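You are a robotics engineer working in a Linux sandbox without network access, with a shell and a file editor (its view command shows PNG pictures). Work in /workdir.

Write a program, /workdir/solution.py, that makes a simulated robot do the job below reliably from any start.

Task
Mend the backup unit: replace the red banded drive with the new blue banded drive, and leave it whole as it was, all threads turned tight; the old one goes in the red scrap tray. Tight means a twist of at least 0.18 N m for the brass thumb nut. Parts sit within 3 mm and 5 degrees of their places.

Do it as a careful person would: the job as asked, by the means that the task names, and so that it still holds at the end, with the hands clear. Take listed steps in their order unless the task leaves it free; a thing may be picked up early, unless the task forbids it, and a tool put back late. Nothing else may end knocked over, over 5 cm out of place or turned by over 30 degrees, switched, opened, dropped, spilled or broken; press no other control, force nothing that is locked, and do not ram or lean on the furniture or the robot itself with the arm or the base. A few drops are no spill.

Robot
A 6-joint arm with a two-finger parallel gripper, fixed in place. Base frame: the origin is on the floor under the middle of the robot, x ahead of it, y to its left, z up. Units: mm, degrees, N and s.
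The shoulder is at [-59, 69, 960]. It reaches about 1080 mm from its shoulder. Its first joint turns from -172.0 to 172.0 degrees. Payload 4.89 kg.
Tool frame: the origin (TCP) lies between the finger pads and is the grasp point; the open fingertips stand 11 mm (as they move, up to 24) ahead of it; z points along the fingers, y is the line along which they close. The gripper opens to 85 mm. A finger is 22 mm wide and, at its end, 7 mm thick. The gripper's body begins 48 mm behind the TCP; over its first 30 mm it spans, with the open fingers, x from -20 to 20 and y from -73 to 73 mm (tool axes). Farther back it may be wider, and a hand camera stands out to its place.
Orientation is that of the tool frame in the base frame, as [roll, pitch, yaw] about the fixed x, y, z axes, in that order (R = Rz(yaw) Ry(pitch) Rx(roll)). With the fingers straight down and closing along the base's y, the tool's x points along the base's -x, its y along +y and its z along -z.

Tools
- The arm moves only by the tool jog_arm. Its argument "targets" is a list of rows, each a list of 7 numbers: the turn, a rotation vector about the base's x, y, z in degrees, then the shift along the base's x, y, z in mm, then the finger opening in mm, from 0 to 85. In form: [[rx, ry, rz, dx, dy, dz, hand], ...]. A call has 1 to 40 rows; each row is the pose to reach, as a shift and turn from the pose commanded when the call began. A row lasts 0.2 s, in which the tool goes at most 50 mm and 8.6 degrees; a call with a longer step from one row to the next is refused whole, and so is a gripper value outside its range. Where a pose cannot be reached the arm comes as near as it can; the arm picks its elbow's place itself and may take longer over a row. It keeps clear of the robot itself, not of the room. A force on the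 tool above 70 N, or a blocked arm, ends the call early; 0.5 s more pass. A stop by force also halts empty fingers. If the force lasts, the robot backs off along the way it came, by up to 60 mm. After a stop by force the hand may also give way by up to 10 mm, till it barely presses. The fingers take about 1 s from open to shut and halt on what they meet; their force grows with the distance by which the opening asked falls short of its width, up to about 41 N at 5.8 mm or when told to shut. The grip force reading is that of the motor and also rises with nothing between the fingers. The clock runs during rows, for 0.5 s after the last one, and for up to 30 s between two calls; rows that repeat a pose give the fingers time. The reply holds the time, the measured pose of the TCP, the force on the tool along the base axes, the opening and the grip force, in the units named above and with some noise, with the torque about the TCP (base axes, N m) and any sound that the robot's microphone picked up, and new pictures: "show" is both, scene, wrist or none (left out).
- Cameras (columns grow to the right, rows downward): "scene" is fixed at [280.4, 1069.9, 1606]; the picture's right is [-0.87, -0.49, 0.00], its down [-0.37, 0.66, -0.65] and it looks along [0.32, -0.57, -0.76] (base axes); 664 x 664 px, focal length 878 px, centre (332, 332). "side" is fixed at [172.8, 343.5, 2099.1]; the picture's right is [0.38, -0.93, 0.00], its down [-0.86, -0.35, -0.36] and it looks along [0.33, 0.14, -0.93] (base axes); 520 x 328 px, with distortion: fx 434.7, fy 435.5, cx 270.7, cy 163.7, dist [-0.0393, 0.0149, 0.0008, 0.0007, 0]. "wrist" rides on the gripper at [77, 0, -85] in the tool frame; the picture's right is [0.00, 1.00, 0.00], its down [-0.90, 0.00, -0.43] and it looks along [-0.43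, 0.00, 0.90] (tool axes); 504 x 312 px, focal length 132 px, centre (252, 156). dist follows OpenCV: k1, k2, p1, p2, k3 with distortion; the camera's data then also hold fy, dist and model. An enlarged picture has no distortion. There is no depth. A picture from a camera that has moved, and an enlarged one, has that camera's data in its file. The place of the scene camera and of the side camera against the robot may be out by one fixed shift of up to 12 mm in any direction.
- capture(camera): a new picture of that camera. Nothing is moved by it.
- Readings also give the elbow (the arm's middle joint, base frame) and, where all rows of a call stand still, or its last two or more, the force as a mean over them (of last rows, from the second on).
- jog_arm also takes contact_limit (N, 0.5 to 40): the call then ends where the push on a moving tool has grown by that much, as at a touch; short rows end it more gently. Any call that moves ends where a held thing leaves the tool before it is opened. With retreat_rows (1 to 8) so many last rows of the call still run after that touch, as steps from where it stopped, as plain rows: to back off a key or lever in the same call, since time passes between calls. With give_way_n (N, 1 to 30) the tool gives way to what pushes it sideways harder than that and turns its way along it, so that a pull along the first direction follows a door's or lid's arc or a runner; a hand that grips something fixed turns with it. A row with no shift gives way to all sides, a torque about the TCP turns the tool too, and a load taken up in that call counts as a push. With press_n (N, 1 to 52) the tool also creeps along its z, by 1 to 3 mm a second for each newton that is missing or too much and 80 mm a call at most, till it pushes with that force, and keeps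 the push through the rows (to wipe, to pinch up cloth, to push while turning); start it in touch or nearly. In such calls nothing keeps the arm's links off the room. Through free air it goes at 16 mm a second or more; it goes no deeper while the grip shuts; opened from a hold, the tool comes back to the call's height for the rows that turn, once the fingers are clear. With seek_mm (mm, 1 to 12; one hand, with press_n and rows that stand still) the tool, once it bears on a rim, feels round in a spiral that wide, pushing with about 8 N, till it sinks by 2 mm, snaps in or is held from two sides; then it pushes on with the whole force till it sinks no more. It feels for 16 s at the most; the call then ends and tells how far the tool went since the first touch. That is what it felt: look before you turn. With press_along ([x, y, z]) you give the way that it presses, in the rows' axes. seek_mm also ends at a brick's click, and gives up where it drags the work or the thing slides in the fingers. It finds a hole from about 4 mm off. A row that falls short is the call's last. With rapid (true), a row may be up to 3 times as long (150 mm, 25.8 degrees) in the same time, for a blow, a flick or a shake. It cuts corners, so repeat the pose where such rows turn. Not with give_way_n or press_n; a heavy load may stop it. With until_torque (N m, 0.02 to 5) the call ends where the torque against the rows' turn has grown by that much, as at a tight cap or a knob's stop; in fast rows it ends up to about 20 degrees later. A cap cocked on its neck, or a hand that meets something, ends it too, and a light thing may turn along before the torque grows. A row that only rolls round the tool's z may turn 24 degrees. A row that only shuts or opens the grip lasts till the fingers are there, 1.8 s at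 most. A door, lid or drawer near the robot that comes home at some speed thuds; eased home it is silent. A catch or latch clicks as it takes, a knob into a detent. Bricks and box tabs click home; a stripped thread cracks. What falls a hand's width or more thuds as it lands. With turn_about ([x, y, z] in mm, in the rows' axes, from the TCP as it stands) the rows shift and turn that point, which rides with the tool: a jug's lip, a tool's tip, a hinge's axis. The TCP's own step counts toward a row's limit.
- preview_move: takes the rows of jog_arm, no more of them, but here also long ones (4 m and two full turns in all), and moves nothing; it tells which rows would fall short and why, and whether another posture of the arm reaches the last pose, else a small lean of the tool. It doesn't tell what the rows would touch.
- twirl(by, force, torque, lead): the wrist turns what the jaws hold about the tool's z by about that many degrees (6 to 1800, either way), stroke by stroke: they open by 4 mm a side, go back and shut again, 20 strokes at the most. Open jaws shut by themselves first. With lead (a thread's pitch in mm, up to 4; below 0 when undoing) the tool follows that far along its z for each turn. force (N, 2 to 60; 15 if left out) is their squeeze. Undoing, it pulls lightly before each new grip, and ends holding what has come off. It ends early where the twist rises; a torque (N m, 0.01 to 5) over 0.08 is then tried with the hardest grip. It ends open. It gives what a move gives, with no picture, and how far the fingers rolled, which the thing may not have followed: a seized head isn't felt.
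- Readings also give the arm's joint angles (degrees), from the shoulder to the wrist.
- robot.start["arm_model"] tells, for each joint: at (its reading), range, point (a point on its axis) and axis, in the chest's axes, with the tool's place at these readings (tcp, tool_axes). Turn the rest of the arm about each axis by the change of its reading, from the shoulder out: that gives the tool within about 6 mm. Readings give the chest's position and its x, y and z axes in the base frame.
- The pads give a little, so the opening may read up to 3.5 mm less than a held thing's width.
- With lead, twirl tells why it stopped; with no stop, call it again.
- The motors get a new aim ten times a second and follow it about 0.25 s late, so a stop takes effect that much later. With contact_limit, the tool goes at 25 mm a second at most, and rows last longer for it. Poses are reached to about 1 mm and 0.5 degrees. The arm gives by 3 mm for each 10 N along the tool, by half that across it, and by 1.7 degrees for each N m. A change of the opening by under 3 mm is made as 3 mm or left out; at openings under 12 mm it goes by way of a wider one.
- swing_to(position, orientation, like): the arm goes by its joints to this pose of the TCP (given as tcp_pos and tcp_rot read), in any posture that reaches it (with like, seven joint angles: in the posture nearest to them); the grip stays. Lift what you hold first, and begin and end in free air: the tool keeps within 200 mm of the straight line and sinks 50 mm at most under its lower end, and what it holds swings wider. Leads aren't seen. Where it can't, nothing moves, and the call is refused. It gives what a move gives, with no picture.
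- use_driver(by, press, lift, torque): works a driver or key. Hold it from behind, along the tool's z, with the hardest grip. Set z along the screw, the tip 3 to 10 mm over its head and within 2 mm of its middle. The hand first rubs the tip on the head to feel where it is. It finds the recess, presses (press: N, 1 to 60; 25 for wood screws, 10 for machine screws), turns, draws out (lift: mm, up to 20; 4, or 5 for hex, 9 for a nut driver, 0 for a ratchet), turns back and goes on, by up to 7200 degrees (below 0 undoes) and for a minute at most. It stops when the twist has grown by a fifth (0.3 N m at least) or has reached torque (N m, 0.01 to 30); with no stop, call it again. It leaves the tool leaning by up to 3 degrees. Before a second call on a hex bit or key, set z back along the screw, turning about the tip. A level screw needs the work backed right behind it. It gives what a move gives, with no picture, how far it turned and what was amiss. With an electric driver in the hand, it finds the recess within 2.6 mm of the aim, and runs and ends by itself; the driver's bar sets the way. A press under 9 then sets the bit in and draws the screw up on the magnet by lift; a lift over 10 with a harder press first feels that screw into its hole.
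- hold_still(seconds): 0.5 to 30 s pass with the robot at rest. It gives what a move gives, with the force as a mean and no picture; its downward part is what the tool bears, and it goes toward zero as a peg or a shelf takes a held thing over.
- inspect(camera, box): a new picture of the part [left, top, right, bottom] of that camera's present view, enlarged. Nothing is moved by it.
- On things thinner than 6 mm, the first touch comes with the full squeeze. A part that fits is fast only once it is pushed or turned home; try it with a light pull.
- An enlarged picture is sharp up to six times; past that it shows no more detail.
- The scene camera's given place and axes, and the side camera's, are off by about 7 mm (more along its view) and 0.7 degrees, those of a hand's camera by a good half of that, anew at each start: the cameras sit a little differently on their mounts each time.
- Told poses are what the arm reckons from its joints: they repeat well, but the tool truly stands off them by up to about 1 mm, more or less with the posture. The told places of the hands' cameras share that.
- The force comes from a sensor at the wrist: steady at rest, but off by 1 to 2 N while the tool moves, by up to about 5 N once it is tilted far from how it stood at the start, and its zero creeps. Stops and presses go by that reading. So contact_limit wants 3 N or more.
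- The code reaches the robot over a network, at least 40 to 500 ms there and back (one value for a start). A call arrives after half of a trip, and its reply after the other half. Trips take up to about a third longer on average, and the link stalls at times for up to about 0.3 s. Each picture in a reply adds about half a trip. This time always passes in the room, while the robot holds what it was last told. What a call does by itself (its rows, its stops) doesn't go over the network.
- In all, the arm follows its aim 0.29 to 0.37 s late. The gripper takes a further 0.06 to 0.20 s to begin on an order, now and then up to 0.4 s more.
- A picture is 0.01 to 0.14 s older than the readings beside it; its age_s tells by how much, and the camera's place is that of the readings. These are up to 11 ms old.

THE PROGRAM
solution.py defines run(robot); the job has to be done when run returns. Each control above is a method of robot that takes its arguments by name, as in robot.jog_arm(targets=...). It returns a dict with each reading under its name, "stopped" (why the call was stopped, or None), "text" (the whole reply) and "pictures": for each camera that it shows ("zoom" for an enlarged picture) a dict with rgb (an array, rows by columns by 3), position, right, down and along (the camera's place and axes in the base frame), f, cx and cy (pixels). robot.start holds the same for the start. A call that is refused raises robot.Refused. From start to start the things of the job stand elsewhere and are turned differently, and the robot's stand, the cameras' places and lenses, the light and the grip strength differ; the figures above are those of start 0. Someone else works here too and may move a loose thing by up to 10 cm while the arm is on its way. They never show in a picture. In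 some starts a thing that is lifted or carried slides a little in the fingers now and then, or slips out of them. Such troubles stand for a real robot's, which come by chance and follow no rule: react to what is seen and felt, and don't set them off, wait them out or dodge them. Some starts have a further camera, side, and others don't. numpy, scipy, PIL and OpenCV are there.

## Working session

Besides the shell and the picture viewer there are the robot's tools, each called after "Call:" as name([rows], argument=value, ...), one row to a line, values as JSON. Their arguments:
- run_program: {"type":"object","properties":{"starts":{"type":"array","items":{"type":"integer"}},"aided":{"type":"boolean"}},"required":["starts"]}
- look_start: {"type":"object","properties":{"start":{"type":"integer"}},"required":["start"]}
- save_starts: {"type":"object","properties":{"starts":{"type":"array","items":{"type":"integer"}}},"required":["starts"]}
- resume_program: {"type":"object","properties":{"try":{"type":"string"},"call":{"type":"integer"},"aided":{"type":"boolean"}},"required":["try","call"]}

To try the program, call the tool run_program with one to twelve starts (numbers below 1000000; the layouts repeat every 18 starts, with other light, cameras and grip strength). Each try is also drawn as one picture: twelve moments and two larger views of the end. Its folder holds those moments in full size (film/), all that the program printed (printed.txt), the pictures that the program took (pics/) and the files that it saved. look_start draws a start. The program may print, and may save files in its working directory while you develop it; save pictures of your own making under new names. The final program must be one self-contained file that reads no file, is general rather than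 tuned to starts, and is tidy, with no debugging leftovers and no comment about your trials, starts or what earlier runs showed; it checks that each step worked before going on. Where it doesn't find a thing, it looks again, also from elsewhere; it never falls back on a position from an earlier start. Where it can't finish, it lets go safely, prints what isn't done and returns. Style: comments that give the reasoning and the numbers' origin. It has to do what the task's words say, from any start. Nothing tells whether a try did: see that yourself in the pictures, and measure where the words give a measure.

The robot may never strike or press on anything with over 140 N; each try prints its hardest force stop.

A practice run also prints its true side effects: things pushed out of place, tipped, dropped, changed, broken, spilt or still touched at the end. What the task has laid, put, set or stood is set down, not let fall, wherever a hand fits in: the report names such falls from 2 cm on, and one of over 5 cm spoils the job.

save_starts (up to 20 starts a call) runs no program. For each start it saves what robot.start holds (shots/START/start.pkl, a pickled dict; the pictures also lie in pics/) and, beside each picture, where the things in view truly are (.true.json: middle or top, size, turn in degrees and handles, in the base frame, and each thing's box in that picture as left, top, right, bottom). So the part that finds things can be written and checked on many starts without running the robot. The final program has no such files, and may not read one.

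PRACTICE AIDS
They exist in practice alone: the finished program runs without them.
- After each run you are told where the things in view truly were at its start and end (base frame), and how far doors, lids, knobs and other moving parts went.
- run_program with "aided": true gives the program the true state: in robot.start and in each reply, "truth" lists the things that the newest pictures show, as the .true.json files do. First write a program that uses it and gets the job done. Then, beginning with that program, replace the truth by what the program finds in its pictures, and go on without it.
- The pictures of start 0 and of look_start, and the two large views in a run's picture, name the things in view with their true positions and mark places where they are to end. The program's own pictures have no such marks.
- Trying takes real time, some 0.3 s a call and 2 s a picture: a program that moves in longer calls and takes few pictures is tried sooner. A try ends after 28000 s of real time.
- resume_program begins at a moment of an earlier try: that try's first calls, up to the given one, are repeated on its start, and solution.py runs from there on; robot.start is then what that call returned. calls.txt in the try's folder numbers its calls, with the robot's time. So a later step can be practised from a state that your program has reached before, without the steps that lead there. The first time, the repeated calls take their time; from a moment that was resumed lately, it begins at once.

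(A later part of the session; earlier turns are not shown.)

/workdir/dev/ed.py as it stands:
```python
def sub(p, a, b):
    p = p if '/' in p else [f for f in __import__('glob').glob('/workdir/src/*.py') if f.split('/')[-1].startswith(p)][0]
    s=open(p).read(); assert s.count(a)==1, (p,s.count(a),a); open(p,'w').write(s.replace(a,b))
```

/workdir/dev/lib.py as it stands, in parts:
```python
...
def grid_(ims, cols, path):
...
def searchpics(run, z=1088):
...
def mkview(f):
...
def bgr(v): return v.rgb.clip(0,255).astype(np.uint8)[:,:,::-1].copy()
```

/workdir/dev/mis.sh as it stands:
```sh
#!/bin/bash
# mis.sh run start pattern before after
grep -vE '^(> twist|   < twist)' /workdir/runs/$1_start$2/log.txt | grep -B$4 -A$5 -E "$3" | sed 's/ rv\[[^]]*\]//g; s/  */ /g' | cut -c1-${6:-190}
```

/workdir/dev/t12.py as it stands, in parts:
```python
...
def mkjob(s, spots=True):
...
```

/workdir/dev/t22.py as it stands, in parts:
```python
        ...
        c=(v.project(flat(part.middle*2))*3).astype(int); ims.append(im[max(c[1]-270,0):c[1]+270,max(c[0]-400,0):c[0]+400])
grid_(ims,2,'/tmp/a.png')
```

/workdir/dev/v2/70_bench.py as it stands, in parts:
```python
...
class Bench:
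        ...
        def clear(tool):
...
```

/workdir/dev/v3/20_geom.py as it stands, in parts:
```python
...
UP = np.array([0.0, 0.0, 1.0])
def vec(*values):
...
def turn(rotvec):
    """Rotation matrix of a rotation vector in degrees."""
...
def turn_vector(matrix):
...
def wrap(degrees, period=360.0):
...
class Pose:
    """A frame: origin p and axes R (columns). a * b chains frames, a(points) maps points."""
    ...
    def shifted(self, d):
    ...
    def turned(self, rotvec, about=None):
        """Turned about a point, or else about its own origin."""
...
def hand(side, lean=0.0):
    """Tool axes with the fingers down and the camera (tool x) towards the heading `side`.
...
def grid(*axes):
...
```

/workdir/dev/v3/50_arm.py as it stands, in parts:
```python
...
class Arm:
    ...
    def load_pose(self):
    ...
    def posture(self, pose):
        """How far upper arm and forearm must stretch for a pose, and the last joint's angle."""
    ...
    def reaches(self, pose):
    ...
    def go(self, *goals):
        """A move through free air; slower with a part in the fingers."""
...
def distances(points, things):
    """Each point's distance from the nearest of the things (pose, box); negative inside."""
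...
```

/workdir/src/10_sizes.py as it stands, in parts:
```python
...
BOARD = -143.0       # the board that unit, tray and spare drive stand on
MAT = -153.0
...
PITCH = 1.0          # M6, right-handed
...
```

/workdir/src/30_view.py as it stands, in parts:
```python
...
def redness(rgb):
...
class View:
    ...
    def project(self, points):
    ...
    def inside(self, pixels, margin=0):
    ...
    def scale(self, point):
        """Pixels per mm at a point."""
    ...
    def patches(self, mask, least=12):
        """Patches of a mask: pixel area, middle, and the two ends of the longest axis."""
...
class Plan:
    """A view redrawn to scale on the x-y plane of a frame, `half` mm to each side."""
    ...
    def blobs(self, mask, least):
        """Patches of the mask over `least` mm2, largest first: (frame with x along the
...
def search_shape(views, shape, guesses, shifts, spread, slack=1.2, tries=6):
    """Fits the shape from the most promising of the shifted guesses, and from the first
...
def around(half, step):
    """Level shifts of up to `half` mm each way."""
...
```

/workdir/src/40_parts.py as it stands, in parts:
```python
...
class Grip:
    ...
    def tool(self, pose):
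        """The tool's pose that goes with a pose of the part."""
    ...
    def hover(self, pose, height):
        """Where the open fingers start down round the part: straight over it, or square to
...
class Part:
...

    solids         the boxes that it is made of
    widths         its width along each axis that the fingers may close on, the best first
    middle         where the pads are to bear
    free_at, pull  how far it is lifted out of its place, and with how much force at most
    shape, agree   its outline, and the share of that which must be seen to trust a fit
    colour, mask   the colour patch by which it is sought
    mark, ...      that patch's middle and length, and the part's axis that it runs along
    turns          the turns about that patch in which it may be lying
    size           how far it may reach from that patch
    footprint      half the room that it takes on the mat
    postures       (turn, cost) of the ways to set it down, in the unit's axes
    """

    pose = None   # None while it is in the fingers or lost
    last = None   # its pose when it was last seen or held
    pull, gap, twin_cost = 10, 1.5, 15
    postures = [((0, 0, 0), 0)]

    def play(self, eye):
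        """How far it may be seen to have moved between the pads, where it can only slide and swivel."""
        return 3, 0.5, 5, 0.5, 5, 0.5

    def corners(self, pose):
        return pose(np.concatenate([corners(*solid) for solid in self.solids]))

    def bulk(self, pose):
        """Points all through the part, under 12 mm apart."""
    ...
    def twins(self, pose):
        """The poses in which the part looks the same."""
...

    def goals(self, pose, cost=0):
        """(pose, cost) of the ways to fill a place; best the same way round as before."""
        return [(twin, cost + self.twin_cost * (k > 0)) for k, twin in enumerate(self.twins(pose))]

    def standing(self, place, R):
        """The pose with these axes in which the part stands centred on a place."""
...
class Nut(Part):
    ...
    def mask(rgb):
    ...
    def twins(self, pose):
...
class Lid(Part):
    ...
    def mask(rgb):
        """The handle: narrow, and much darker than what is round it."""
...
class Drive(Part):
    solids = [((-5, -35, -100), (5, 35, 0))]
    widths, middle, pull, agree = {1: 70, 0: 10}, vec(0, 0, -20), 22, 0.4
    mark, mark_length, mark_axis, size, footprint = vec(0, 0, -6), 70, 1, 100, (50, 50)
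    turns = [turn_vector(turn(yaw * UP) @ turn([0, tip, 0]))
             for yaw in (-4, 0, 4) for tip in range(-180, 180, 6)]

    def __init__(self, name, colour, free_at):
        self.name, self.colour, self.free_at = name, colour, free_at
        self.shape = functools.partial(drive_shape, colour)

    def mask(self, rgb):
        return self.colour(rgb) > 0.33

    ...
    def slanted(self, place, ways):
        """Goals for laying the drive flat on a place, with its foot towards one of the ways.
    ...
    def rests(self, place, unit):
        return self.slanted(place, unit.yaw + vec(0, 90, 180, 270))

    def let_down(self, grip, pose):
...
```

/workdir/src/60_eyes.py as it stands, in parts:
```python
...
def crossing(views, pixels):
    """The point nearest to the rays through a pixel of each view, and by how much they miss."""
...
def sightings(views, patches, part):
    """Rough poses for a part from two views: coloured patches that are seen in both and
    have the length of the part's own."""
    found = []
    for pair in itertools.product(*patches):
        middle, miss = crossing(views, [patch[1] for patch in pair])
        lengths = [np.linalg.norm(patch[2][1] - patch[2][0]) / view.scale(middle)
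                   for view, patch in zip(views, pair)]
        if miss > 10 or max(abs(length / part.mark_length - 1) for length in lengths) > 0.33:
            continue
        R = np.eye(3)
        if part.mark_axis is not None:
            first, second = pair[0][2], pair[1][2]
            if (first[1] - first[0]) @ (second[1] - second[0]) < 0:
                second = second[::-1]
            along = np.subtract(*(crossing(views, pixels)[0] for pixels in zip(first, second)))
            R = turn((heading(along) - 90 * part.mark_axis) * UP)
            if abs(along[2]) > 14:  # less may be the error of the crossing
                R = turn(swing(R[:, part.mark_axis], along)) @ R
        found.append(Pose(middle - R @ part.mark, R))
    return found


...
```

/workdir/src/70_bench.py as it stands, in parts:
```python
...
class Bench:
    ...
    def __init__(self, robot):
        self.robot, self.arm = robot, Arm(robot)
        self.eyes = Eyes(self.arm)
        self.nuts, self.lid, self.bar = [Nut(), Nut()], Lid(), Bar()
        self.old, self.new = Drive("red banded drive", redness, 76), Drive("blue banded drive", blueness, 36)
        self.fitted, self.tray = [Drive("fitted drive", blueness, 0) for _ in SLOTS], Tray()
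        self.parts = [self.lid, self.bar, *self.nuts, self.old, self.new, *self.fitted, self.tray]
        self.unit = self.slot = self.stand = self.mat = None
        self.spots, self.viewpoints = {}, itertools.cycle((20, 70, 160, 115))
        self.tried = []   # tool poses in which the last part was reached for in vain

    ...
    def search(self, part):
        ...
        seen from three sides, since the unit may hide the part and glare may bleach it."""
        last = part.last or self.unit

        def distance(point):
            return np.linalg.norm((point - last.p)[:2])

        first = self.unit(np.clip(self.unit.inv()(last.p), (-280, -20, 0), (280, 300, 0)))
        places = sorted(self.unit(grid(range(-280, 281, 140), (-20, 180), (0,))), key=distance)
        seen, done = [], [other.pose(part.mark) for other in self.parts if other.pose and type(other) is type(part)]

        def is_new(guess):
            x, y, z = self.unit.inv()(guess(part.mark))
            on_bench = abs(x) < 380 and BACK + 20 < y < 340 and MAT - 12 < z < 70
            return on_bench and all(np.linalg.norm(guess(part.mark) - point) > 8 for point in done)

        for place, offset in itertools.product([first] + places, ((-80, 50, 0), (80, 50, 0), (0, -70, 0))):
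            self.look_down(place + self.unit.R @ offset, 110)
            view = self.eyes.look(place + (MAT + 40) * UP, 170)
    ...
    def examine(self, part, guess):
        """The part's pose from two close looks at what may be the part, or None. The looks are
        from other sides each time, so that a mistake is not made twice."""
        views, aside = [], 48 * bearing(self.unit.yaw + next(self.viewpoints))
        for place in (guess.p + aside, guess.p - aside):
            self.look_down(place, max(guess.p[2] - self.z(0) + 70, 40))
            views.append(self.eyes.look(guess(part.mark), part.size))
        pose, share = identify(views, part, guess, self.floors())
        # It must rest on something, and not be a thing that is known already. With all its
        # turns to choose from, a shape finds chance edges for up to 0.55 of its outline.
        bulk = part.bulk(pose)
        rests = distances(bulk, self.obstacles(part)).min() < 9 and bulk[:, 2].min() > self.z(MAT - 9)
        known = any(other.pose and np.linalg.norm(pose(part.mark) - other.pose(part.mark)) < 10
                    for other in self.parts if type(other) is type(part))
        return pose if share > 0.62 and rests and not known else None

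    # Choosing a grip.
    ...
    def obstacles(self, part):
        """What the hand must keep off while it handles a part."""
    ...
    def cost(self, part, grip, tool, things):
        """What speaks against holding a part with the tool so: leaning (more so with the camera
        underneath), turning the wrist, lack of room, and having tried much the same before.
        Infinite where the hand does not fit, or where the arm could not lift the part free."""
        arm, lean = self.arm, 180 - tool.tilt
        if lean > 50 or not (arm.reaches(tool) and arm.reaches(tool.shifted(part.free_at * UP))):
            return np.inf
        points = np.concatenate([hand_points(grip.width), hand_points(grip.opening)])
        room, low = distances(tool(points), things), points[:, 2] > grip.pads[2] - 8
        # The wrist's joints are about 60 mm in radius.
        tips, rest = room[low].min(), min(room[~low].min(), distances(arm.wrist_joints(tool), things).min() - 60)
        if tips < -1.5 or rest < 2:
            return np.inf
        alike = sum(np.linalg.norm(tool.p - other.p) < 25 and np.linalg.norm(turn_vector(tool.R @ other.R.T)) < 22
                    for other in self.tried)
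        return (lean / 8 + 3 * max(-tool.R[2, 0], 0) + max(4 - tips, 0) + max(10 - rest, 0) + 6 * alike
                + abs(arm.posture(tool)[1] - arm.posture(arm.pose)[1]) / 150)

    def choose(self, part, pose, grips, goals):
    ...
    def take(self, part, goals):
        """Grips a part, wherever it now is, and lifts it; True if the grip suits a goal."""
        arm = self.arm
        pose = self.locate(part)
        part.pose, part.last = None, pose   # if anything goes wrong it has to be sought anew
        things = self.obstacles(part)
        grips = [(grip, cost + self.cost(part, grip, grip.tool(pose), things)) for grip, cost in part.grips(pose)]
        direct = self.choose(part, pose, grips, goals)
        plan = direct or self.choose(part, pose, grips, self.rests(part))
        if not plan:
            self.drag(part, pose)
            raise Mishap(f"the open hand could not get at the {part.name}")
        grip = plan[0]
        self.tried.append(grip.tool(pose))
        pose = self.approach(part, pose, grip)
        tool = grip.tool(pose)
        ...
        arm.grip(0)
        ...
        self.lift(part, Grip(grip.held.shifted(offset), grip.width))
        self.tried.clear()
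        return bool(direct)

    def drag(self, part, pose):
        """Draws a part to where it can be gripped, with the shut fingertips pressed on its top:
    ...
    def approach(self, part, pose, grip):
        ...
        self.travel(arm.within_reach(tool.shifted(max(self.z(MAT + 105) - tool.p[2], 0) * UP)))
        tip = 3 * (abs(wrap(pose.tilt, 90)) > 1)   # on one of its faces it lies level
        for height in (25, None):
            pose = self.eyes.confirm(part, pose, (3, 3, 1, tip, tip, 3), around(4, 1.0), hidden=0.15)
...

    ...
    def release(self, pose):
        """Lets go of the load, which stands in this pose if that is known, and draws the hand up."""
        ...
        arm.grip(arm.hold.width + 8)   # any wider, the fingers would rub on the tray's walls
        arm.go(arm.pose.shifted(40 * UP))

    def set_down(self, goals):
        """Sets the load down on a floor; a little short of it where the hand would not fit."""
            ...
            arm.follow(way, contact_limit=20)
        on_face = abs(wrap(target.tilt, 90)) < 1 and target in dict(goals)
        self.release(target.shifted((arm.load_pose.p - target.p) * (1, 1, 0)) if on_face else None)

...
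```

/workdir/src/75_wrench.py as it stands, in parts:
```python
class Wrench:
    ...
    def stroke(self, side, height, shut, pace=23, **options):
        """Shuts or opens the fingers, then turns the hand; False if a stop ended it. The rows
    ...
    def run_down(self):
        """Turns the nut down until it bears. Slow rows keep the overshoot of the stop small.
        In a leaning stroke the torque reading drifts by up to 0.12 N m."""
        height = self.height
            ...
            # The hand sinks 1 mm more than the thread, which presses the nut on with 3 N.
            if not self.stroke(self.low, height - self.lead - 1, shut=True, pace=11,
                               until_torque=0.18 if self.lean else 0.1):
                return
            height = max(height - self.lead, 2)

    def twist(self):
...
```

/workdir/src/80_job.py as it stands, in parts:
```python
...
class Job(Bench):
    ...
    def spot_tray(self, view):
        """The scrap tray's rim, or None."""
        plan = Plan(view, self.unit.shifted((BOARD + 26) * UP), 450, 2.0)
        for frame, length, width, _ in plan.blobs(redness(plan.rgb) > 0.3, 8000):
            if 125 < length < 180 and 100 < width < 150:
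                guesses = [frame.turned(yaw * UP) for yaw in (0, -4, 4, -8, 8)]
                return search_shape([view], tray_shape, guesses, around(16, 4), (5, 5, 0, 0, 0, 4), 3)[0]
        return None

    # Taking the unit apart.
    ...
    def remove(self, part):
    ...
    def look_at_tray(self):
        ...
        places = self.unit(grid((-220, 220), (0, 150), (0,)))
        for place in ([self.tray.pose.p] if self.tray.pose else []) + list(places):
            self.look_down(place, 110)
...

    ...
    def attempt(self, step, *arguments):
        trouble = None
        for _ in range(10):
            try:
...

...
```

```bash
cd /workdir && for s in 1 4 22; do echo "=== $s"; grep -vE '^(> twist|   < twist)' runs/023_start$s/log.txt | sed -n '/scrap_old_drive/,/fit_new_drive/p' | awk '/^> drag/{d=1} /^!!/{d=0} {if ($0 !~ /^  #/ || (d && $0 ~ /^  #/)) print}' | grep -E "^DROP|^!!|< examine|> drag|choose w|  #" | sed 's/ rv\[[^]]*\]//g; s/  */ /g; s/ red banded drive//; s/Mz.*//; s/ t[0-9.]* \[/ [/' | cut -c1-130 | head -34; done
```

```text
=== 1
 < choose w70 goal [516.4 432.7 828.5] yaw 90.0 tilt 45.0 tool 30@90
 < choose w70 goal [516.4 432.7 828.5] yaw 90.0 tilt 45.0 tool 31@90
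DROP at [-143.4 115. -36. ] low -126
!! Mishap the slipped out of the fingers
 < examine [414.7 470.9 752.1] yaw 136.9 tilt 84.8 TRUE [405.0, 519.0, 750.0] y0.0 t89 | [515.0, 449.0, 763.0] y-90.0 t0
> drag []
 #271 [405.1 520. 932.7] [179.9, 0.3, -180.0] F [-0.4 0.3 -0.4] 
 #272 [405.4 520.6 796.5] [179.9, -0.4, -180.0] F [-1. 0.2 0.8] 
 #273 [405.5 520.7 780.5] [179.9, -0.2, 180.0] F [-1.1 0. 0.5] 
 #274 [390. 529.6 773.8] [179.8, 0.1, -180.0] F [ 2.6 -2.5 7.2] 
 #275 [387.9 530.4 795. ] [179.8, -0.2, -180.0] F [-0.6 -0.4 -0.5] 
!! Mishap the open hand could not get at the
 < examine [406.8 474.1 746.5] yaw 102.2 tilt 87.2 TRUE [399.0, 522.0, 745.0] y-83.0 t90 | [515.0, 449.0, 763.0] y-90.0 t0
> drag []
!! Mishap the open hand could not get at the
 < examine [406.7 474.1 744.3] yaw 125.0 tilt 88.6 TRUE [399.0, 522.0, 745.0] y-83.0 t90 | [515.0, 449.0, 763.0] y-90.0 t0
> drag []
!! Mishap the open hand could not get at the
 < examine [406.6 474.2 747.2] yaw 98.7 tilt 87.0 TRUE [399.0, 522.0, 745.0] y-83.0 t90 | [515.0, 449.0, 763.0] y-90.0 t0
> drag []
!! Mishap the open hand could not get at the
 < examine [406.7 473.9 750.6] yaw 103.1 tilt 83.0 TRUE [399.0, 522.0, 745.0] y-83.0 t90 | [515.0, 449.0, 763.0] y-90.0 t0
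> drag []
 #340 [400. 523.5 932.7] [179.9, 0.0, -149.9] F [-0.7 0.1 -0.1] 
 #341 [400.1 523.4 792.8] [179.9, 0.0, -149.9] F [-1.2 0.2 -0.1] 
 #342 [400.8 524. 773.9] [179.9, 0.0, -149.9] F [-0.9 -0.3 0.3] 
 #343 [383.2 524.5 773.8] [-179.8, 0.1, -150.3] F [ 4. -0.4 9.8] 
 #344 [381.1 523.9 794.1] [-179.9, -0.3, -150.3] F [-0.9 0.3 0.3] 
!! Mishap the open hand could not get at the
 < examine [386.6 473.7 746.3] yaw 105.0 tilt 87.3 TRUE [381.0, 522.0, 745.0] y-85.0 t90 | [515.0, 449.0, 763.0] y-90.0 t0 | [246.
> drag []
!! Mishap the open hand could not get at the
 < examine [386.9 473.7 744.5] yaw 37.1 tilt 88.4 TRUE [381.0, 522.0, 745.0] y-85.0 t90 | [515.0, 449.0, 763.0] y-90.0 t0
> drag []
=== 4
 < choose w70 goal [565.7 481.9 828.6] yaw -90.1 tilt 45.0 tool 30@90
 < choose w70 goal [565.7 481.9 828.6] yaw -90.1 tilt 45.0 tool 29@90
DROP at [ 1.5 57.5 47.1] low -53
!! Mishap the slipped out of the fingers
 < examine None TRUE [392.0, 706.0, 775.0] y-95.0 t90 | [565.0, 499.0, 763.0] y-90.0 t0
 < examine None TRUE [392.0, 706.0, 775.0] y-95.0 t90 | [565.0, 499.0, 763.0] y-90.0 t0
 < examine [342.8 710.2 775.3] yaw 85.2 tilt 90.0 TRUE [392.0, 706.0, 775.0] y-95.0 t90 | [565.0, 499.0, 763.0] y-90.0 t0
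> drag []
 #365 [392.9 706. 932.2] [179.9, 0.2, -180.0] F [0.5 0.1 0. ] 
 #366 [392.5 706.1 854.2] [-179.8, -0.2, 180.0] F [0. 0.2 0.3] 
 #367 [392.8 706.2 833.8] [-179.8, -0.2, 180.0] F [ 0.6 -0.2 1.3] 
 #368 [410.4 697.2 834. ] [179.6, 0.0, 179.6] F [-0.7 0.4 9.5] 
 #369 [409.6 696.4 853.6] [179.9, -0.1, 179.6] F [0.2 0.1 0.4] 
!! Mishap the open hand could not get at the
 < examine [360.6 701.3 774.1] yaw 85.2 tilt 90.0 TRUE [410.0, 697.0, 775.0] y-95.0 t90 | [565.0, 499.0, 763.0] y-90.0 t0
> drag []
 #392 [410.1 697.5 932.4] [-180.0, 0.3, 149.6] F [0.6 0.3 0.3] 
 #393 [411.3 697. 853.4] [-179.9, -0.3, 150.2] F [ 0.4 -0.3 0.7] 
 #394 [410.2 697. 833.8] [-179.9, -0.2, 150.2] F [0.4 0.2 1. ] 
 #395 [427.2 688.4 833.8] [179.9, 0.1, 149.9] F [-0.2 -0.6 10. ] 
 #396 [427.1 687.3 853.6] [-179.9, 0.1, 149.9] F [0.6 0.1 0.5] 
!! Mishap the open hand could not get at the
 < examine [377.9 693.1 774.8] yaw 85.0 tilt 90.0 TRUE [427.0, 689.0, 775.0] y-95.0 t90 | [565.0, 499.0, 763.0] y-90.0 t0
> drag []
 #419 [428. 689.1 933.2] [179.8, -0.1, 179.7] F [0.4 0.1 0.5] 
 #420 [427.6 689.2 852.8] [179.8, 0.0, -179.8] F [0.2 0. 0.5] 
 #421 [427.5 689. 833.9] [-179.8, 0.3, 179.7] F [0.2 0.3 1.2] 
 #422 [443.6 680.2 833.8] [179.9, 0.1, 179.8] F [-4.8 1.4 10.4] 
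 #423 [444.6 678.4 853.5] [-179.9, 0.2, 179.7] F [ 0.8 -0.2 0. ] 
!! Mishap the open hand could not get at the
 < examine [393.9 684.7 774.7] yaw 84.7 tilt 90.0 TRUE [443.0, 680.0, 775.0] y-95.0 t90 | [565.0, 499.0, 763.0] y-90.0 t0
> drag []
 #446 [443.3 680. 932.2] [-179.8, -0.2, -150.3] F [ 0.5 -0.4 0.7] 
 #447 [443.6 680.3 853.9] [179.7, 0.0, -149.9] F [ 0.5 -0.1 0.6] 
=== 22
 < choose w70 goal [565.8 465.2 809. ] yaw -90.0 tilt 60.0 tool 45@90
 < choose w70 goal [565.8 482.1 828.9] yaw -90.0 tilt 45.0 tool 29@90
DROP at [ 2.4 105.6 23.6] low -77
!! Mishap the slipped out of the fingers
 < examine None TRUE [377.0, 704.0, 775.0] y-90.0 t90 | [565.0, 499.0, 763.0] y-90.0 t0
 < examine None TRUE [377.0, 704.0, 775.0] y-90.0 t90 | [565.0, 499.0, 763.0] y-90.0 t0
 < examine [328.2 703.3 775.7] yaw -89.9 tilt 90.0 TRUE [377.0, 704.0, 775.0] y-90.0 t90 | [565.0, 499.0, 763.0] y-90.0 t0
> drag []
 #283 [377.8 703.8 933.1] [179.9, 0.0, -180.0] F [-0.4 0.3 1.3] 
 #284 [378.4 703.3 854.2] [-180.0, -0.1, -180.0] F [-0.9 0. 1.3] 
 #285 [378.2 703.1 834.1] [-180.0, 0.0, -180.0] F [-0.5 0. 2.1] 
 #286 [395.4 694.4 834. ] [-179.9, 0.1, 180.0] F [-2. 1.2 8.7] 
 #287 [395.6 693.6 854.4] [-179.7, 0.3, -180.0] F [-0.9 0.2 0.8] 
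!! Mishap the open hand could not get at the
 < examine [345.8 695.7 775.7] yaw 89.7 tilt 90.0 TRUE [395.0, 695.0, 775.0] y-90.0 t90 | [565.0, 499.0, 763.0] y-90.0 t0
> drag []
 #310 [395.4 695.6 932.1] [-179.8, 0.1, -150.1] F [ 0. -0.3 1.2] 
 #311 [396.2 695.1 854.6] [-179.9, 0.1, -150.2] F [-0.6 0.1 1.2] 
 #312 [396.1 695.3 834.1] [179.8, -0.3, -149.8] F [-0.1 0.2 2.1] 
 #313 [412.1 686. 833.9] [179.5, -0.1, -149.8] F [-4.6 2.1 10.8] 
 #314 [413.3 685.3 854.6] [179.8, -0.3, -149.8] F [-0.4 -0.1 0.7] 
!! Mishap the open hand could not get at the
 < examine [361.8 688. 776.6] yaw 89.1 tilt 90.0 TRUE [411.0, 687.0, 775.0] y-91.0 t90 | [565.0, 499.0, 763.0] y-90.0 t0
> drag []
 #337 [412.3 687.5 933. ] [-179.7, -0.2, 179.8] F [-0.4 -0.6 0.5] 
 #338 [412.1 687.1 855.8] [179.7, -0.1, -179.7] F [-0.2 0.4 1.6] 
 #339 [412. 687.2 834. ] [-180.0, 0.1, 180.0] F [-0.8 0.4 2. ] 
 #340 [427.3 678.4 834. ] [179.7, 0.0, -179.9] F [-5.9 1.5 10.2] 
 #341 [428.6 677.1 854.6] [180.0, 0.1, -180.0] F [-0.3 0.5 0.4] 
!! Mishap the open hand could not get at the
 < examine [377.5 679.9 774.6] yaw 89.4 tilt 90.0 TRUE [427.0, 679.0, 775.0] y-90.0 t90 | [565.0, 499.0, 763.0] y-90.0 t0
> drag []
 #364 [427.6 679.1 933. ] [179.9, 0.0, 150.1] F [-0.4 1.1 1.1] 
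 #365 [427.8 679.4 853.4] [-180.0, 0.0, 149.7] F [-0.8 0. 1.3] 
```

```bash
cd /workdir && cat dev/t12.py; grep -h "^DROP" -A12 runs/02[023]_start*/log.txt | grep -c "drive slipped"; for f in runs/0{19,20,22,23}_start*/log.txt; do grep -vE '^(  #|> twist|   < twist)' $f | awk -v f=$f '/drive slipped/{w=1; n=$4} w&&/< examine \[/{print substr(f,6,12), n, $0; w=0}' | sed 's/< examine//; s/TRUE.*//; s/  */ /g'; done
```

```text
exec(open('/workdir/dev/lib.py').read())
import time
def mkjob(s, spots=True):
    st=pickle.load(open(f'shots/{s}/start.pkl','rb'))
    T=json.load(open(f'shots/{s}/pics/000_scene.true.json')); T=T if isinstance(T,list) else T['things']
    c=np.array([t['centre'] for t in T if 'lid' in t['name']][0]); c[2]=893
    class R: start=st
    j=Job(R); j.set_unit(level(c,90)); j.tray.pose=level(j.unit([-205,0,BOARD+26]),90); j.stand=level(j.unit([170,0,BOARD+100]),90)
    for d,x in zip(j.fitted,SLOTS): d.pose=j.unit*Pose([x,0,DRIVE_TOP])
    if spots:
        for p,xy in zip((j.nuts[0],j.nuts[1],j.lid,j.bar,j.old,j.new),((132,180),(-132,180),(0,214),(-190,240),(-260,220),(-260,220))): j.spots[p]=j.unit([*xy,MAT])
    return j
def plan(j,part,pose,goals):
    t0=time.time(); things=j.obstacles(part)
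    grips=[(g,c+j.cost(part,g,g.tool(pose),things)) for g,c in part.grips(pose)]
    d=j.choose(part,pose,grips,goals); p=d or j.choose(part,pose,grips,j.rests(part))
    if not p: return None,'NONE'
    g,goal=p; a,b=g.tool(pose),g.tool(goal)
    ln=lambda t:'%d@%d'%(round((180-t.tilt)*np.sign(t.R[2,0]+1e-6)),round(heading(t.R[:,0])))
    return p,'%s w%d %s>%s z%d t%d%s'%('D' if d else 'R',g.width,ln(a),ln(b),round(goal.p[2]-893),round(goal.tilt),' %.0fs'%(time.time()-t0) if time.time()-t0>2 else '')
17
020_start18/ red [490.7 355.4 744.5] yaw 130.0 tilt 90.0 
020_start2/l red [406.3 518.2 745.5] yaw -106.6 tilt 90.0 
020_start21/ red [400.6 325.3 745. ] yaw -99.6 tilt 90.0 
020_start24/ red [401. 350.1 746.2] yaw -12.8 tilt 90.0 
020_start30/ red [398.4 512.2 748.1] yaw 105.2 tilt 85.3 
020_start34/ blue [439.7 722.7 745.8] yaw -111.5 tilt 90.0 
023_start0/l red [615.6 603.6 859.5] yaw 89.5 tilt 0.0 
023_start1/l red [414.7 470.9 752.1] yaw 136.9 tilt 84.8 
023_start11/ red [442.1 408.4 745.3] yaw -6.6 tilt 90.0 
023_start12/ red [514.7 703.5 860.2] yaw 90.4 tilt 6.0 
023_start12/ blue [528. 671.2 857.4] yaw 90.5 tilt 0.0 
023_start14/ red [367.9 685.6 744.6] yaw -177.6 tilt 90.0 
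023_start15/ red [484.8 607.5 837.9] yaw 42.5 tilt 0.0 
023_start16/ red [615.3 654.2 861.5] yaw 90.6 tilt 3.2 
023_start22/ red [328.2 703.3 775.7] yaw -89.9 tilt 90.0 
023_start3/l red [404.5 469.3 752.5] yaw 98.7 tilt 82.3 
023_start4/l red [342.8 710.2 775.3] yaw 85.2 tilt 90.0 
```

```bash
cd /workdir && cat > dev/t24.py <<'E'
exec(open('/workdir/dev/lib.py').read())
for run,col,true in (('023_start12',blueness,(392-44,875,775)),('023_start4',redness,(392-44,710,775)),('023_start22',redness,(377-44,704,775))):
    part=Drive('d',col,0); V=[mkview(f) for f in searchpics(run)]
    V=[v for v in V if v.inside(v.project(vec(*true)),10)]
    print(run,len(V)); ims=[]
    P=[]
    for v in V:
        u=v.project(vec(*true)); ps=[p for p in v.patches(part.mask(v.rgb),12) if np.linalg.norm(p[1]-u)<25]
        print('  eye',v.pose.p-true,[(round(p[0]),round(np.linalg.norm(p[2][1]-p[2][0])/v.scale(vec(*true)))) for p in ps])
        P.append(ps)
        if len(P)>7: break
    for (a,pa),(b,pb) in itertools.combinations(list(zip(V,P))[:5],2):
        for x,y in itertools.product(pa,pb):
            m,miss=crossing([a,b],[x[1],y[1]]); print('   ',m-true,round(miss,1),end=';')
    print()
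    if run=='023_start12': grid_([bgr(v) for v in V[:6]],3,'/tmp/a.png')
E
python3 dev/t24.py
```

```text
023_start12 16
  eye [-146.9 -263.4  311.2] []
  eye [-147.9 -104.1  312. ] []
  eye [-108.8 -263.2  311.6] []
  eye [-109.6 -104.6  311.6] []
  eye [-13.2 -82.7 311.5] [(297, 27)]
  eye [-65.1 -61.  311.2] [(239, 24)]
  eye [  48.8 -111.8  311.3] [(469, 45)]
  eye [ -76.6 -251.6  310.5] [(779, 63)]

023_start4 35
  eye [ 60.  -13.3 311.8] []
  eye [ 20.1  66.1 311.6] []
  eye [  -4.  -219.2  311. ] []
  eye [ -3.8 -58.1 312. ] []
  eye [ 66.7 -97.4 311.8] []
  eye [ 57.   47.3 310.8] []
  eye [-25.8 -86.7 311.1] [(375, 26)]
  eye [-24.2  72.7 312.3] [(351, 24)]

023_start22 31
  eye [ 59.1 -77.9 312.3] [(515, 41)]
  eye [ 50.2  64.3 312.2] [(312, 34)]
  eye [-10.  -80.9 311.7] [(391, 27)]
  eye [-10.2  80.1 311.9] [(348, 25)]
  eye [109.5  -0.7 312.2] [(229, 23)]
  eye [ -9.8  59.8 311.3] [(300, 21)]
  eye [-50.6 109.9 312.5] [(520, 34)]
  eye [ 65.   56.7 312.1] [(288, 34)]
    [1.44 6.3  8.21] 1.1;    [ 3.68  3.8  17.04] 0.1;    [ 3.03  5.96 10.39] 1.3;    [ 3.05  2.94 28.69] 6.9;    [ 2.64  6.17 10.74] 2.9;    [ 3.09  8.92 21.73] 0.2;    [ 1.53  7.27 26.23] 6.4;    [3.86 5.96 9.3 ] 0.4;    [ 1.77  2.71 29.  ] 5.4;    [ 1.28  7.6  27.2 ] 6.2;
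```

View /tmp/a.png

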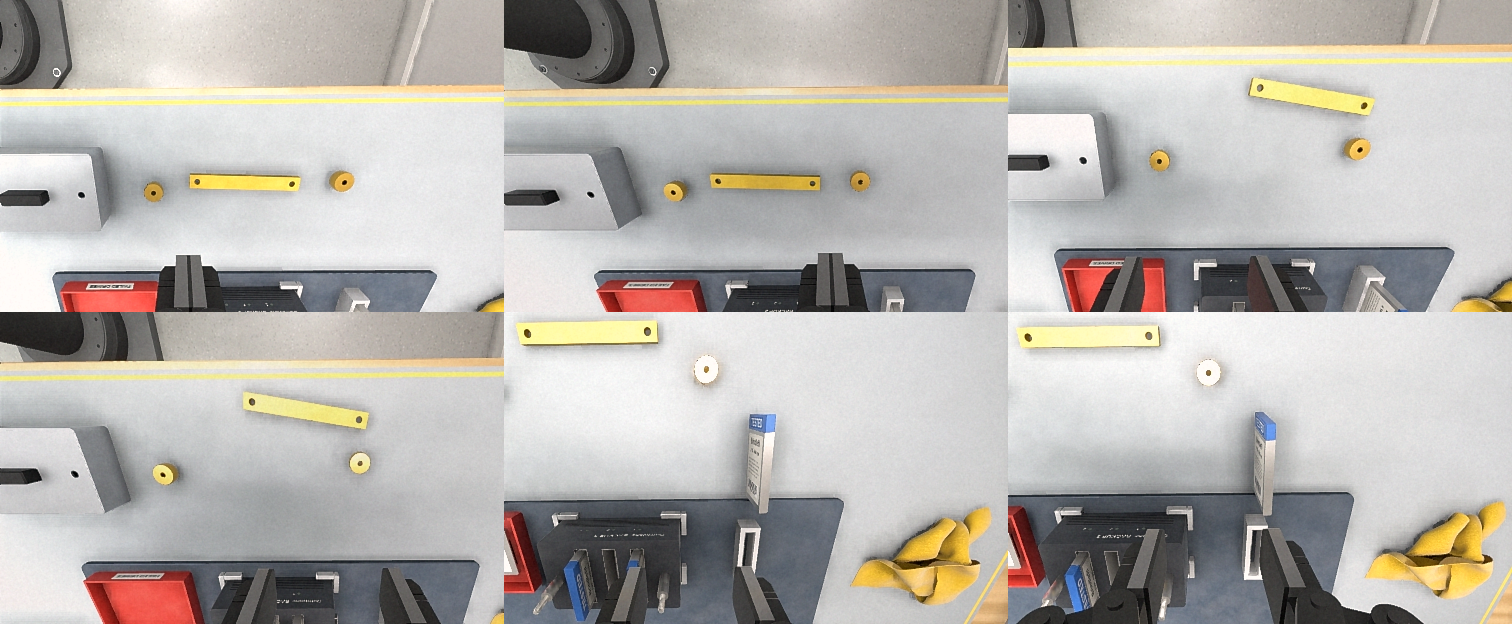

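```bash
cd /workdir && cat > /tmp/e.py <<'E'
exec(open('/workdir/dev/ed.py').read())
# on-edge drives
sub('60','''        if miss > 10 or max(abs(length / part.mark_length - 1) for length in lengths) > 0.33:
            continue
''','''        if miss > 10 or max(lengths) > 1.33 * part.mark_length:
            continue
        if min(lengths) < 0.67 * part.mark_length:
            found += [part.upended.shifted(middle)] if part.upended else []
            continue
''')
sub('60','''    have the length of the part's own."""''','''    have the length of the part's own, or are foreshortened."""''')
sub('40','''    turns          the turns about that patch in which it may be lying
''','''    upended        its pose about what is seen of that patch, if this can stand on end
    turns          the turns about that patch in which it may be lying
''')
sub('40','''    pull, gap, twin_cost = 10, 1.5, 15
''','''    pull, gap, twin_cost, upended = 10, 1.5, 15, None
''')
sub('40','''    turns = [turn_vector(turn(yaw * UP) @ turn([0, tip, 0]))
''','''    upended = Pose(-18 * UP, turn([90, 0, 0])) * Pose(-mark)   # mostly the band's upper half is seen
    turns = [turn_vector(turn(yaw * UP) @ turn([0, tip, 0]))
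''')
sub('40','''        return self.slanted(place, unit.yaw + vec(0, 90, 180, 270))
''','''        """Flat. From its long edge it is turned half way, and drops flat when it is let go."""
        ways = unit.yaw + vec(0, 90, 180, 270)
        return self.slanted(place, ways) + [
            (self.standing(place, turn(way * UP) @ turn([0, 90, 0]) @ turn(roll * UP)), 20)
            for way, roll in grid(ways, (45, 135, 225, 315))]
''')
sub('40','''    def goals(self, pose, cost=0):''','''    def lies_level(self, pose):
        return np.abs(self.twins(pose)[0].R[2]).max() > np.cos(np.radians(1))

    def goals(self, pose, cost=0):''')
sub('70','''        on_face = abs(wrap(target.tilt, 90)) < 1 and target in dict(goals)
        self.release(target.shifted((arm.load_pose.p - target.p) * (1, 1, 0)) if on_face else None)''',
'''        stays = part.lies_level(target) and target in dict(goals)
        self.release(target.shifted((arm.load_pose.p - target.p) * (1, 1, 0)) if stays else None)''')
sub('70','''        tip = 3 * (abs(wrap(pose.tilt, 90)) > 1)   # on one of its faces it lies level
''','''        tip = 0 if part.lies_level(pose) else 3
''')
sub('70','''        arm.go(arm.pose.shifted(40 * UP))

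    def set_down''','''        arm.go(arm.hold.hover(part.last, 45))

    def set_down''')
# known things
sub('70','''        seen, done = [], [other.pose(part.mark) for other in self.parts if other.pose and type(other) is type(part)]
''','''        seen, done = [], []
''')
sub('70','''            return on_bench and all(np.linalg.norm(guess(part.mark) - point) > 8 for point in done)
''','''            examined = any(np.linalg.norm(guess(part.mark) - point) < 8 for point in done)
            return on_bench and not examined and not self.is_other(part, guess)
''')
sub('70','''        known = any(other.pose and np.linalg.norm(pose(part.mark) - other.pose(part.mark)) < 10
                    for other in self.parts if type(other) is type(part))
        return pose if share > 0.62 and rests and not known else None
''','''        return pose if share > 0.62 and rests and not self.is_other(part, pose) else None

    def is_other(self, part, pose):
        """True if what seems to be the part lies within a known part of its kind."""
        return any(distances(pose([part.mark]), [(other.pose, box) for box in other.solids])[0] < 3
                   for other in self.parts if other.pose and type(other) is type(part))
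''')
# reach margin
sub('70','''        """What speaks against holding a part with the tool so: leaning (more so with the camera
        underneath), turning the wrist, lack of room, and having tried much the same before.
''','''        """What speaks against holding a part with the tool so: leaning (more so with the camera
        underneath), turning the wrist, lack of room or reach, and having tried much the same before.
''')
sub('70','''        if lean > 50 or not (arm.reaches(tool) and arm.reaches(tool.shifted(part.free_at * UP))):
''','''        lifted = tool.shifted(part.free_at * UP)
        if lean > 50 or not (arm.reaches(tool) and arm.reaches(lifted)):
''')
sub('70','''        return (lean / 8 + 3 * max(-tool.R[2, 0], 0) + max(4 - tips, 0) + max(10 - rest, 0) + 6 * alike
                + abs(arm.posture(tool)[1] - arm.posture(arm.pose)[1]) / 150)
''','''        (stretch, roll), present = arm.posture(lifted), arm.posture(arm.pose)[1]
        return (lean / 8 + 3 * max(-tool.R[2, 0], 0) + abs(roll - present) / 150 + 6 * alike
                + max(4 - tips, 0) + max(10 - rest, 0) + max(stretch + 8 - arm.span, 0))
''')
sub('70','''        self.tried.clear()
''','')
sub('70','''        self.tried = []   # tool poses in which the last part was reached for in vain''','''        self.tried = []   # the tool poses in which the present step has reached for a part''')
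sub('80','''        trouble = None
        for _ in range(10):''','''        trouble, self.tried = None, []
        for _ in range(10):''')
E
python3 /tmp/e.py
for f in runs/023_start*/log.txt; do grep -A1 -h "" $f | grep -B3 "< drive_in_tray" | grep -E "fit[0-9]+ share" | grep "tilt 0.0" | awk '{printf "%s ",$3}'; done; echo; grep -vE '^(  #)' runs/023_start33/log.txt | grep -B6 -m1 "scrap tray is not" | cut -c1-170; dev/mis.sh 023 16 "> run_down" 0 26 150 | head -60
```

```text
1.00 1.00 1.00 1.00 1.00 1.00 1.00 1.00 1.00 1.00 1.00 1.00 1.00 1.00 1.00 1.00 1.00 1.00 1.00 1.00 1.00 1.00 1.00 1.00 1.00 1.00 1.00 1.00 1.00 1.00 1.00 1.00 1.00 1.00 1.00 1.00 1.00 1.00 1.00 1.00 1.00 1.00 1.00 1.00 1.00 1.00 1.00 1.00 
   < choose w70 goal [615.6 431.6 828.2] yaw -90.0 tilt 45.0 tool 29@90
DROP red banded drive at [-155.3  110.4  -41.1] low -136
!! Mishap the red banded drive slipped out of the fingers
> clear_hand  []
> scrap_old_drive  []
> drive_in_tray  []
!! Mishap the scrap tray is not to be found
> run_down []
 #510 t870.6 [618.1 712.7 909. ] [180.0, 19.6, -49.6] F [ 0.8 1.7 -1.5] Mz 0.12 w 38.5 
 #511 t876.2 [610.4 718.5 909. ] [180.0, 20.0, 153.9] F [ 0.4 -2.5 1.7] Mz 0.12 w 25.5 stopped in row 20: the torque grew by th 
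 #512 t879.3 [612.1 711.8 908.8] [-179.9, 20.2, -127.6] F [ 0.3 0.4 -0.7] Mz 0.02 w 38.5 
 #513 t880.4 [611.3 711.5 934.9] [179.8, 19.8, -127.8] F [ 0.1 0.1 -1.1] Mz 0.01 w 38.5 
> nut_height thumb nut [62.0]
 fit70 share 0.74 moved [0.1 0.3 2.7] -> [615.1 716.4 899.1] yaw 89.9 tilt 0.0 (0.0s)
 < confirm [615.1 716.4 899.1] yaw 89.9 tilt 0.0 TRUE [615.0, 716.0, 889.0] y-4.0 t0 | [411.0, 522.0, 750.0] y48.0 t0
 < nut_height 5.65
 #516 t883.4 [611.6 712.8 908.9] [179.8, 19.8, -127.8] F [ 0.3 0.8 -0.7] Mz 0.02 w 38.5 
 #517 t884.5 [611.9 711.7 909.1] [180.0, 20.2, -127.7] F [ 0.3 0.7 -0.5] Mz 0.01 w 38.5 
> run_down []
 #518 t887.4 [618.5 711.7 909.1] [-179.9, 20.2, -49.8] F [ 0.5 2. -0.9] Mz 0.13 w 38.5 
 #519 t892.7 [609. 717.7 908.7] [-180.0, 20.2, 166.4] F [-1. -1.9 0.4] Mz 0.07 w 25.2 stopped in row 19: the torque grew by th 
 #520 t895.6 [610.8 711.7 908.6] [-179.9, 20.3, -127.2] F [ 0.2 0.3 -1. ] Mz 0.02 w 38.5 
 #521 t896.6 [611.9 712.6 935.2] [179.9, 19.8, -127.7] F [ 0.5 0.2 -0.9] Mz 0.03 w 38.5 
> nut_height thumb nut [62.0]
 fit71 share 0.73 moved [0. 0.5 2.2] -> [615. 716.5 898.7] yaw 89.9 tilt 0.0 (0.0s)
 < confirm [615. 716.5 898.7] yaw 89.9 tilt 0.0 TRUE [615.0, 716.0, 888.0] y-148.0 t0 | [411.0, 522.0, 750.0] y48.0 t0
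 < nut_height 5.2
 #524 t899.7 [612.5 711.4 908.5] [-179.9, 20.3, -128.1] F [ 0.3 0.4 -0.7] Mz 0.04 w 38.5 
 #525 t900.8 [610.8 711.8 908.3] [179.9, 19.8, -127.7] F [ 0.2 0.1 -0.7] Mz 0.03 w 38.5 
 #526 t901.8 [611.9 712.4 908.3] [179.9, 19.8, -127.7] F [ 0. 0.4 -0.6] Mz 0.01 w 38.5 
 #527 t902.9 [611.7 712.5 909.4] [-179.9, 20.3, -127.6] F [ 0.2 0.2 -0.7] Mz 0.02 w 38.5 
> run_down []
 #528 t905.8 [618.3 711.7 909.4] [-179.7, 20.0, -49.9] F [ 0.3 1.7 -1.1] Mz 0.11 w 38.5 
 #529 t911.4 [609.7 718.9 908.9] [-180.0, 20.3, 153.9] F [-0.3 -0.4 2.3] Mz 0.08 w 25.5 stopped in row 20: the torque grew by th 
 #530 t914.9 [611. 711.9 909.3] [-179.9, 20.4, -127.6] F [ 0.6 0.6 -0.6] Mz 0.02 w 38.5 
 #531 t915.9 [611.8 712.5 934.2] [179.8, 20.0, -127.8] F [ 0.2 0.5 -1.1] Mz -0.01 w 38.5 
> nut_height thumb nut [62.0]
 fit72 share 0.73 moved [-0.1 0.5 1.7] -> [614.9 716.6 898.2] yaw 89.9 tilt 0.0 (0.0s)
 < confirm [614.9 716.6 898.2] yaw 89.9 tilt 0.0 TRUE [615.0, 716.0, 888.0] y56.0 t0 | [411.0, 522.0, 750.0] y48.0 t0
 < nut_height 4.71
!! Mishap the thumb nut does not go down
> clear_hand []
 #534 t918.4 [611.7 712.5 934. ] [179.8, 20.0, -127.8] F [ 0.1 0.4 -1.2] Mz 0.00 w 52.5 
 #535 t919.4 [612. 712.3 938.7] [179.8, 20.0, -127.8] F [ 0. 0.4 -1.2] Mz 0.00 w 52.5 
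> refit_nut thumb nut [62.0]
> remove_nut thumb nut [62.0]
 #536 t920.5 [611.7 711.1 934.7] [179.8, 20.0, -127.8] F [ 0.3 0.3 -0.7] Mz 0.03 w 38.5 
> nut_height thumb nut [62.0]
 fit73 share 0.74 moved [0.2 0.3 1.6] -> [615.2 716.4 898.1] yaw 89.9 tilt 0.0 (0.0s)
 < confirm [615.2 716.4 898.1] yaw 89.9 tilt 0.0 TRUE [615.0, 716.0, 888.0] y56.0 t0 | [411.0, 522.0, 750.0] y48.0 t0
 < nut_height 4.64
 #539 t923.5 [611.6 712.5 907.9] [-179.7, 19.8, -127.6] F [ 0.1 0.3 -0.7] Mz 0.03 w 38.5 
 #540 t924.6 [611.6 712.4 907.8] [179.8, 20.0, -128.3] F [ 0.4 0.5 -0.9] Mz 0.03 w 38.5 
 #541 t925.7 [612. 711.3 908. ] [179.8, 20.0, -127.8] F [ 0.4 0.4 -1. ] Mz 0.03 w 38.5 
 #542 t926.8 [611.5 712.3 908.9] [-179.5, 20.2, -127.6] F [ 0.3 0.1 -1. ] Mz 0.03 w 38.5 
> undo []
 #543 t929.6 [610. 718.9 908.8] [-179.7, 20.2, 154.5] F [-0.9 -2.4 0.6] Mz 0.10 w 38.5 
 #544 t934.9 [618.1 712. 908.9] [-179.7, 20.0, -49.3] F [ 3.2 3.3 -1.2] Mz 0.07 w 25.5 
--
> run_down []
 #593 t1026.1 [618.5 712.4 909.2] [179.8, 20.1, -49.9] F [ 1. 1.6 -1.3] Mz 0.14 w 38.0 
 #594 t1031.5 [609.6 718.8 909.6] [179.8, 20.4, 154.0] F [-0.5 -2.2 2. ] Mz 0.14 w 26.0 stopped in row 20: the torque grew by th 
 #595 t1034.6 [611.2 712.2 909.3] [179.7, 20.7, -127.7] F [ 0.5 0.2 -1.2] Mz 0.02 w 37.5 
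 #596 t1035.7 [611.9 711.9 934.7] [179.9, 19.8, -127.7] F [ 0.6 0.2 -0.9] Mz 0.03 w 37.5 
> nut_height thumb nut [62.0]
 fit80 share 0.75 moved [-0.1 0.4 2.4] -> [614.9 716.5 898.9] yaw 89.9 tilt 0.0 (0.1s)
 < confirm [614.9 716.5 898.9] yaw 89.9 tilt 0.0 TRUE [615.0, 716.0, 889.0] y97.0 t0 | [411.0, 522.0, 750.0] y48.0 t0
```

```bash
cd /workdir && cat > /tmp/e.py <<'E'
exec(open('/workdir/dev/ed.py').read())
sub('75','''        """Turns the nut down until it bears. Slow rows keep the overshoot of the stop small.
        In a leaning stroke the torque reading drifts by up to 0.12 N m."""''','''        """Turns the nut down until it bears. Slow rows keep the overshoot of the stop small. The
        torque reading drifts over a leaning stroke, so only a stop early in a stroke counts."""''')
sub('75','''            if not self.stroke(self.low, height - self.lead - 1, shut=True, pace=11,
                               until_torque=0.18 if self.lean else 0.1):
                return
            height = max(height - self.lead, 2)''','''            self.stroke(self.low, height - self.lead - 1, shut=True, pace=11,
                        until_torque=0.18 if self.lean else 0.1)
            if self.high - self.side < 60:
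                return
            height = max(height - PITCH * (self.high - self.side) / 360, 2)''')
sub('80','''        """The scrap tray's rim, or None."""
        plan = Plan(view, self.unit.shifted((BOARD + 26) * UP), 450, 2.0)
        for frame, length, width, _ in plan.blobs(redness(plan.rgb) > 0.3, 8000):
            if 125 < length < 180 and 100 < width < 150:
                guesses = [frame.turned(yaw * UP) for yaw in (0, -4, 4, -8, 8)]
                return search_shape([view], tray_shape, guesses, around(16, 4), (5, 5, 0, 0, 0, 4), 3)[0]
        return None
''','''        """The scrap tray's rim, or None. A drive that leans on it spoils its patch, so it is
        also sought where it was last seen."""
        plan = Plan(view, self.unit.shifted((BOARD + 26) * UP), 450, 2.0)
        frames = [frame for frame, length, width, _ in plan.blobs(redness(plan.rgb) > 0.3, 8000)
                  if 125 < length < 180 and 100 < width < 150]
        for frame in filter(None, frames + [self.tray.last]):
            guesses = [frame.turned(yaw * UP) for yaw in (0, -4, 4, -8, 8)]
            pose, share = search_shape([view], tray_shape, guesses, around(16, 4), (5, 5, 0, 0, 0, 4), 3)
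            if share > 0.6:
                self.tray.last = pose
                return pose
        return None
''')
sub('80','''([self.tray.pose.p] if self.tray.pose else [])''','''([self.tray.last.p] if self.tray.last else [])''')
E
python3 /tmp/e.py
for f in runs/02[03]_start*/log.txt; do grep -vE "^  #" $f | grep -B1 -m1 "^> remove_nut" | head -1 | awk '{printf "%s ",$3}'; done; echo
cat > dev/t25.py <<'E'
# offline: can a fallen drive be planned for?
exec(open('/workdir/dev/t12.py').read())
def job(s):
    j=mkjob(s,False); U=j.unit
    for p,xy in zip((j.nuts[0],j.nuts[1],j.lid,j.bar,j.old,j.new),((132,204),(-132,204),(-276,212),(0,250),(0,160),(0,160))):
        j.spots[p]=U([*xy,MAT])
        if not isinstance(p,Drive): p.pose=p.standing(j.spots[p],U.R)
    j.parts.remove(j.fitted[1]); j.slot=j.fitted[1].pose
    j.arm.pose=Pose(U([0,100,40]),hand(180))
    return j
class Dragged(Exception): pass
def trial(a):
    s,k=a; rng=np.random.default_rng(k); j=job(s); U=j.unit; part=j.old if k%2 else j.new
    edge=k%4>=2 and sys.argv[2]=='all' or sys.argv[2]=='edge'
    for _ in range(200):
        x,y=rng.uniform(-260,0) if part is j.old else rng.uniform(0,220),rng.uniform(105,200)
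        way=(rng.normal(90,10) if edge else rng.choice([0,180])+rng.normal(0,25))+U.yaw
        R=turn(way*UP)@turn([0,90,0])@turn((90*edge+180*rng.integers(2))*UP)
        pose=part.standing(U([x,y,MAT]),R)
        if distances(part.bulk(pose)+0.5*UP,j.obstacles(part)[1:]).min()>0: break
    goals=j.old.slanted(j.tray.pose([0,0,-22]),j.tray.pose.yaw+vec(0,180)) if part is j.old else [g for sh in range(0,41,5) for g in part.goals(j.slot.shifted(sh*UP),sh/2)]
    out=[]
    for _ in range(4):
        p,txt=plan(j,part,pose,goals); out.append(txt)
        if p: break
        def travel(t): raise Dragged
        j.travel=travel
        try: j.drag(part,pose); out.append('STUCK'); break
        except Dragged as e:
            tb=e.__traceback__.tb_next.tb_frame.f_locals; pose=pose.shifted(tb['shift']); out.append('drag%s'%(U.R.T@tb['shift'])[:2].round())
    return s,part.name[:4],int(edge),round(x),round(y),round(wrap(way-U.yaw)),out
if __name__=='__main__':
    from multiprocessing import Pool
    with Pool(2) as P: R=P.map(trial,[(s,100*s+k) for s in (1,4,15,11) for k in range(int(sys.argv[1]))],1)
    import collections
    print(collections.Counter((r[2],''.join(o[0] for o in r[-1])) for r in R))
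    for r in R:
        if 'STUCK' in r[-1] or len(r[-1])>3 or len(sys.argv)>3: print(*r)
E
time python3 dev/t25.py 24 all
```

```text
0.98 1.00 1.00 0.98 0.90 0.93 1.00 1.00 0.98 0.89 1.00 0.88 0.95 0.97 0.99 0.91 0.92 0.88 1.00 0.88 0.91 0.88 0.88 1.00 
Counter({(0, 'D'): 27, (1, 'D'): 24, (1, 'R'): 20, (0, 'R'): 13, (0, 'NdD'): 7, (1, 'NdR'): 4, (0, 'NdR'): 1})
real	0m21.988s
user	0m41.949s
sys	0m0.388s
```

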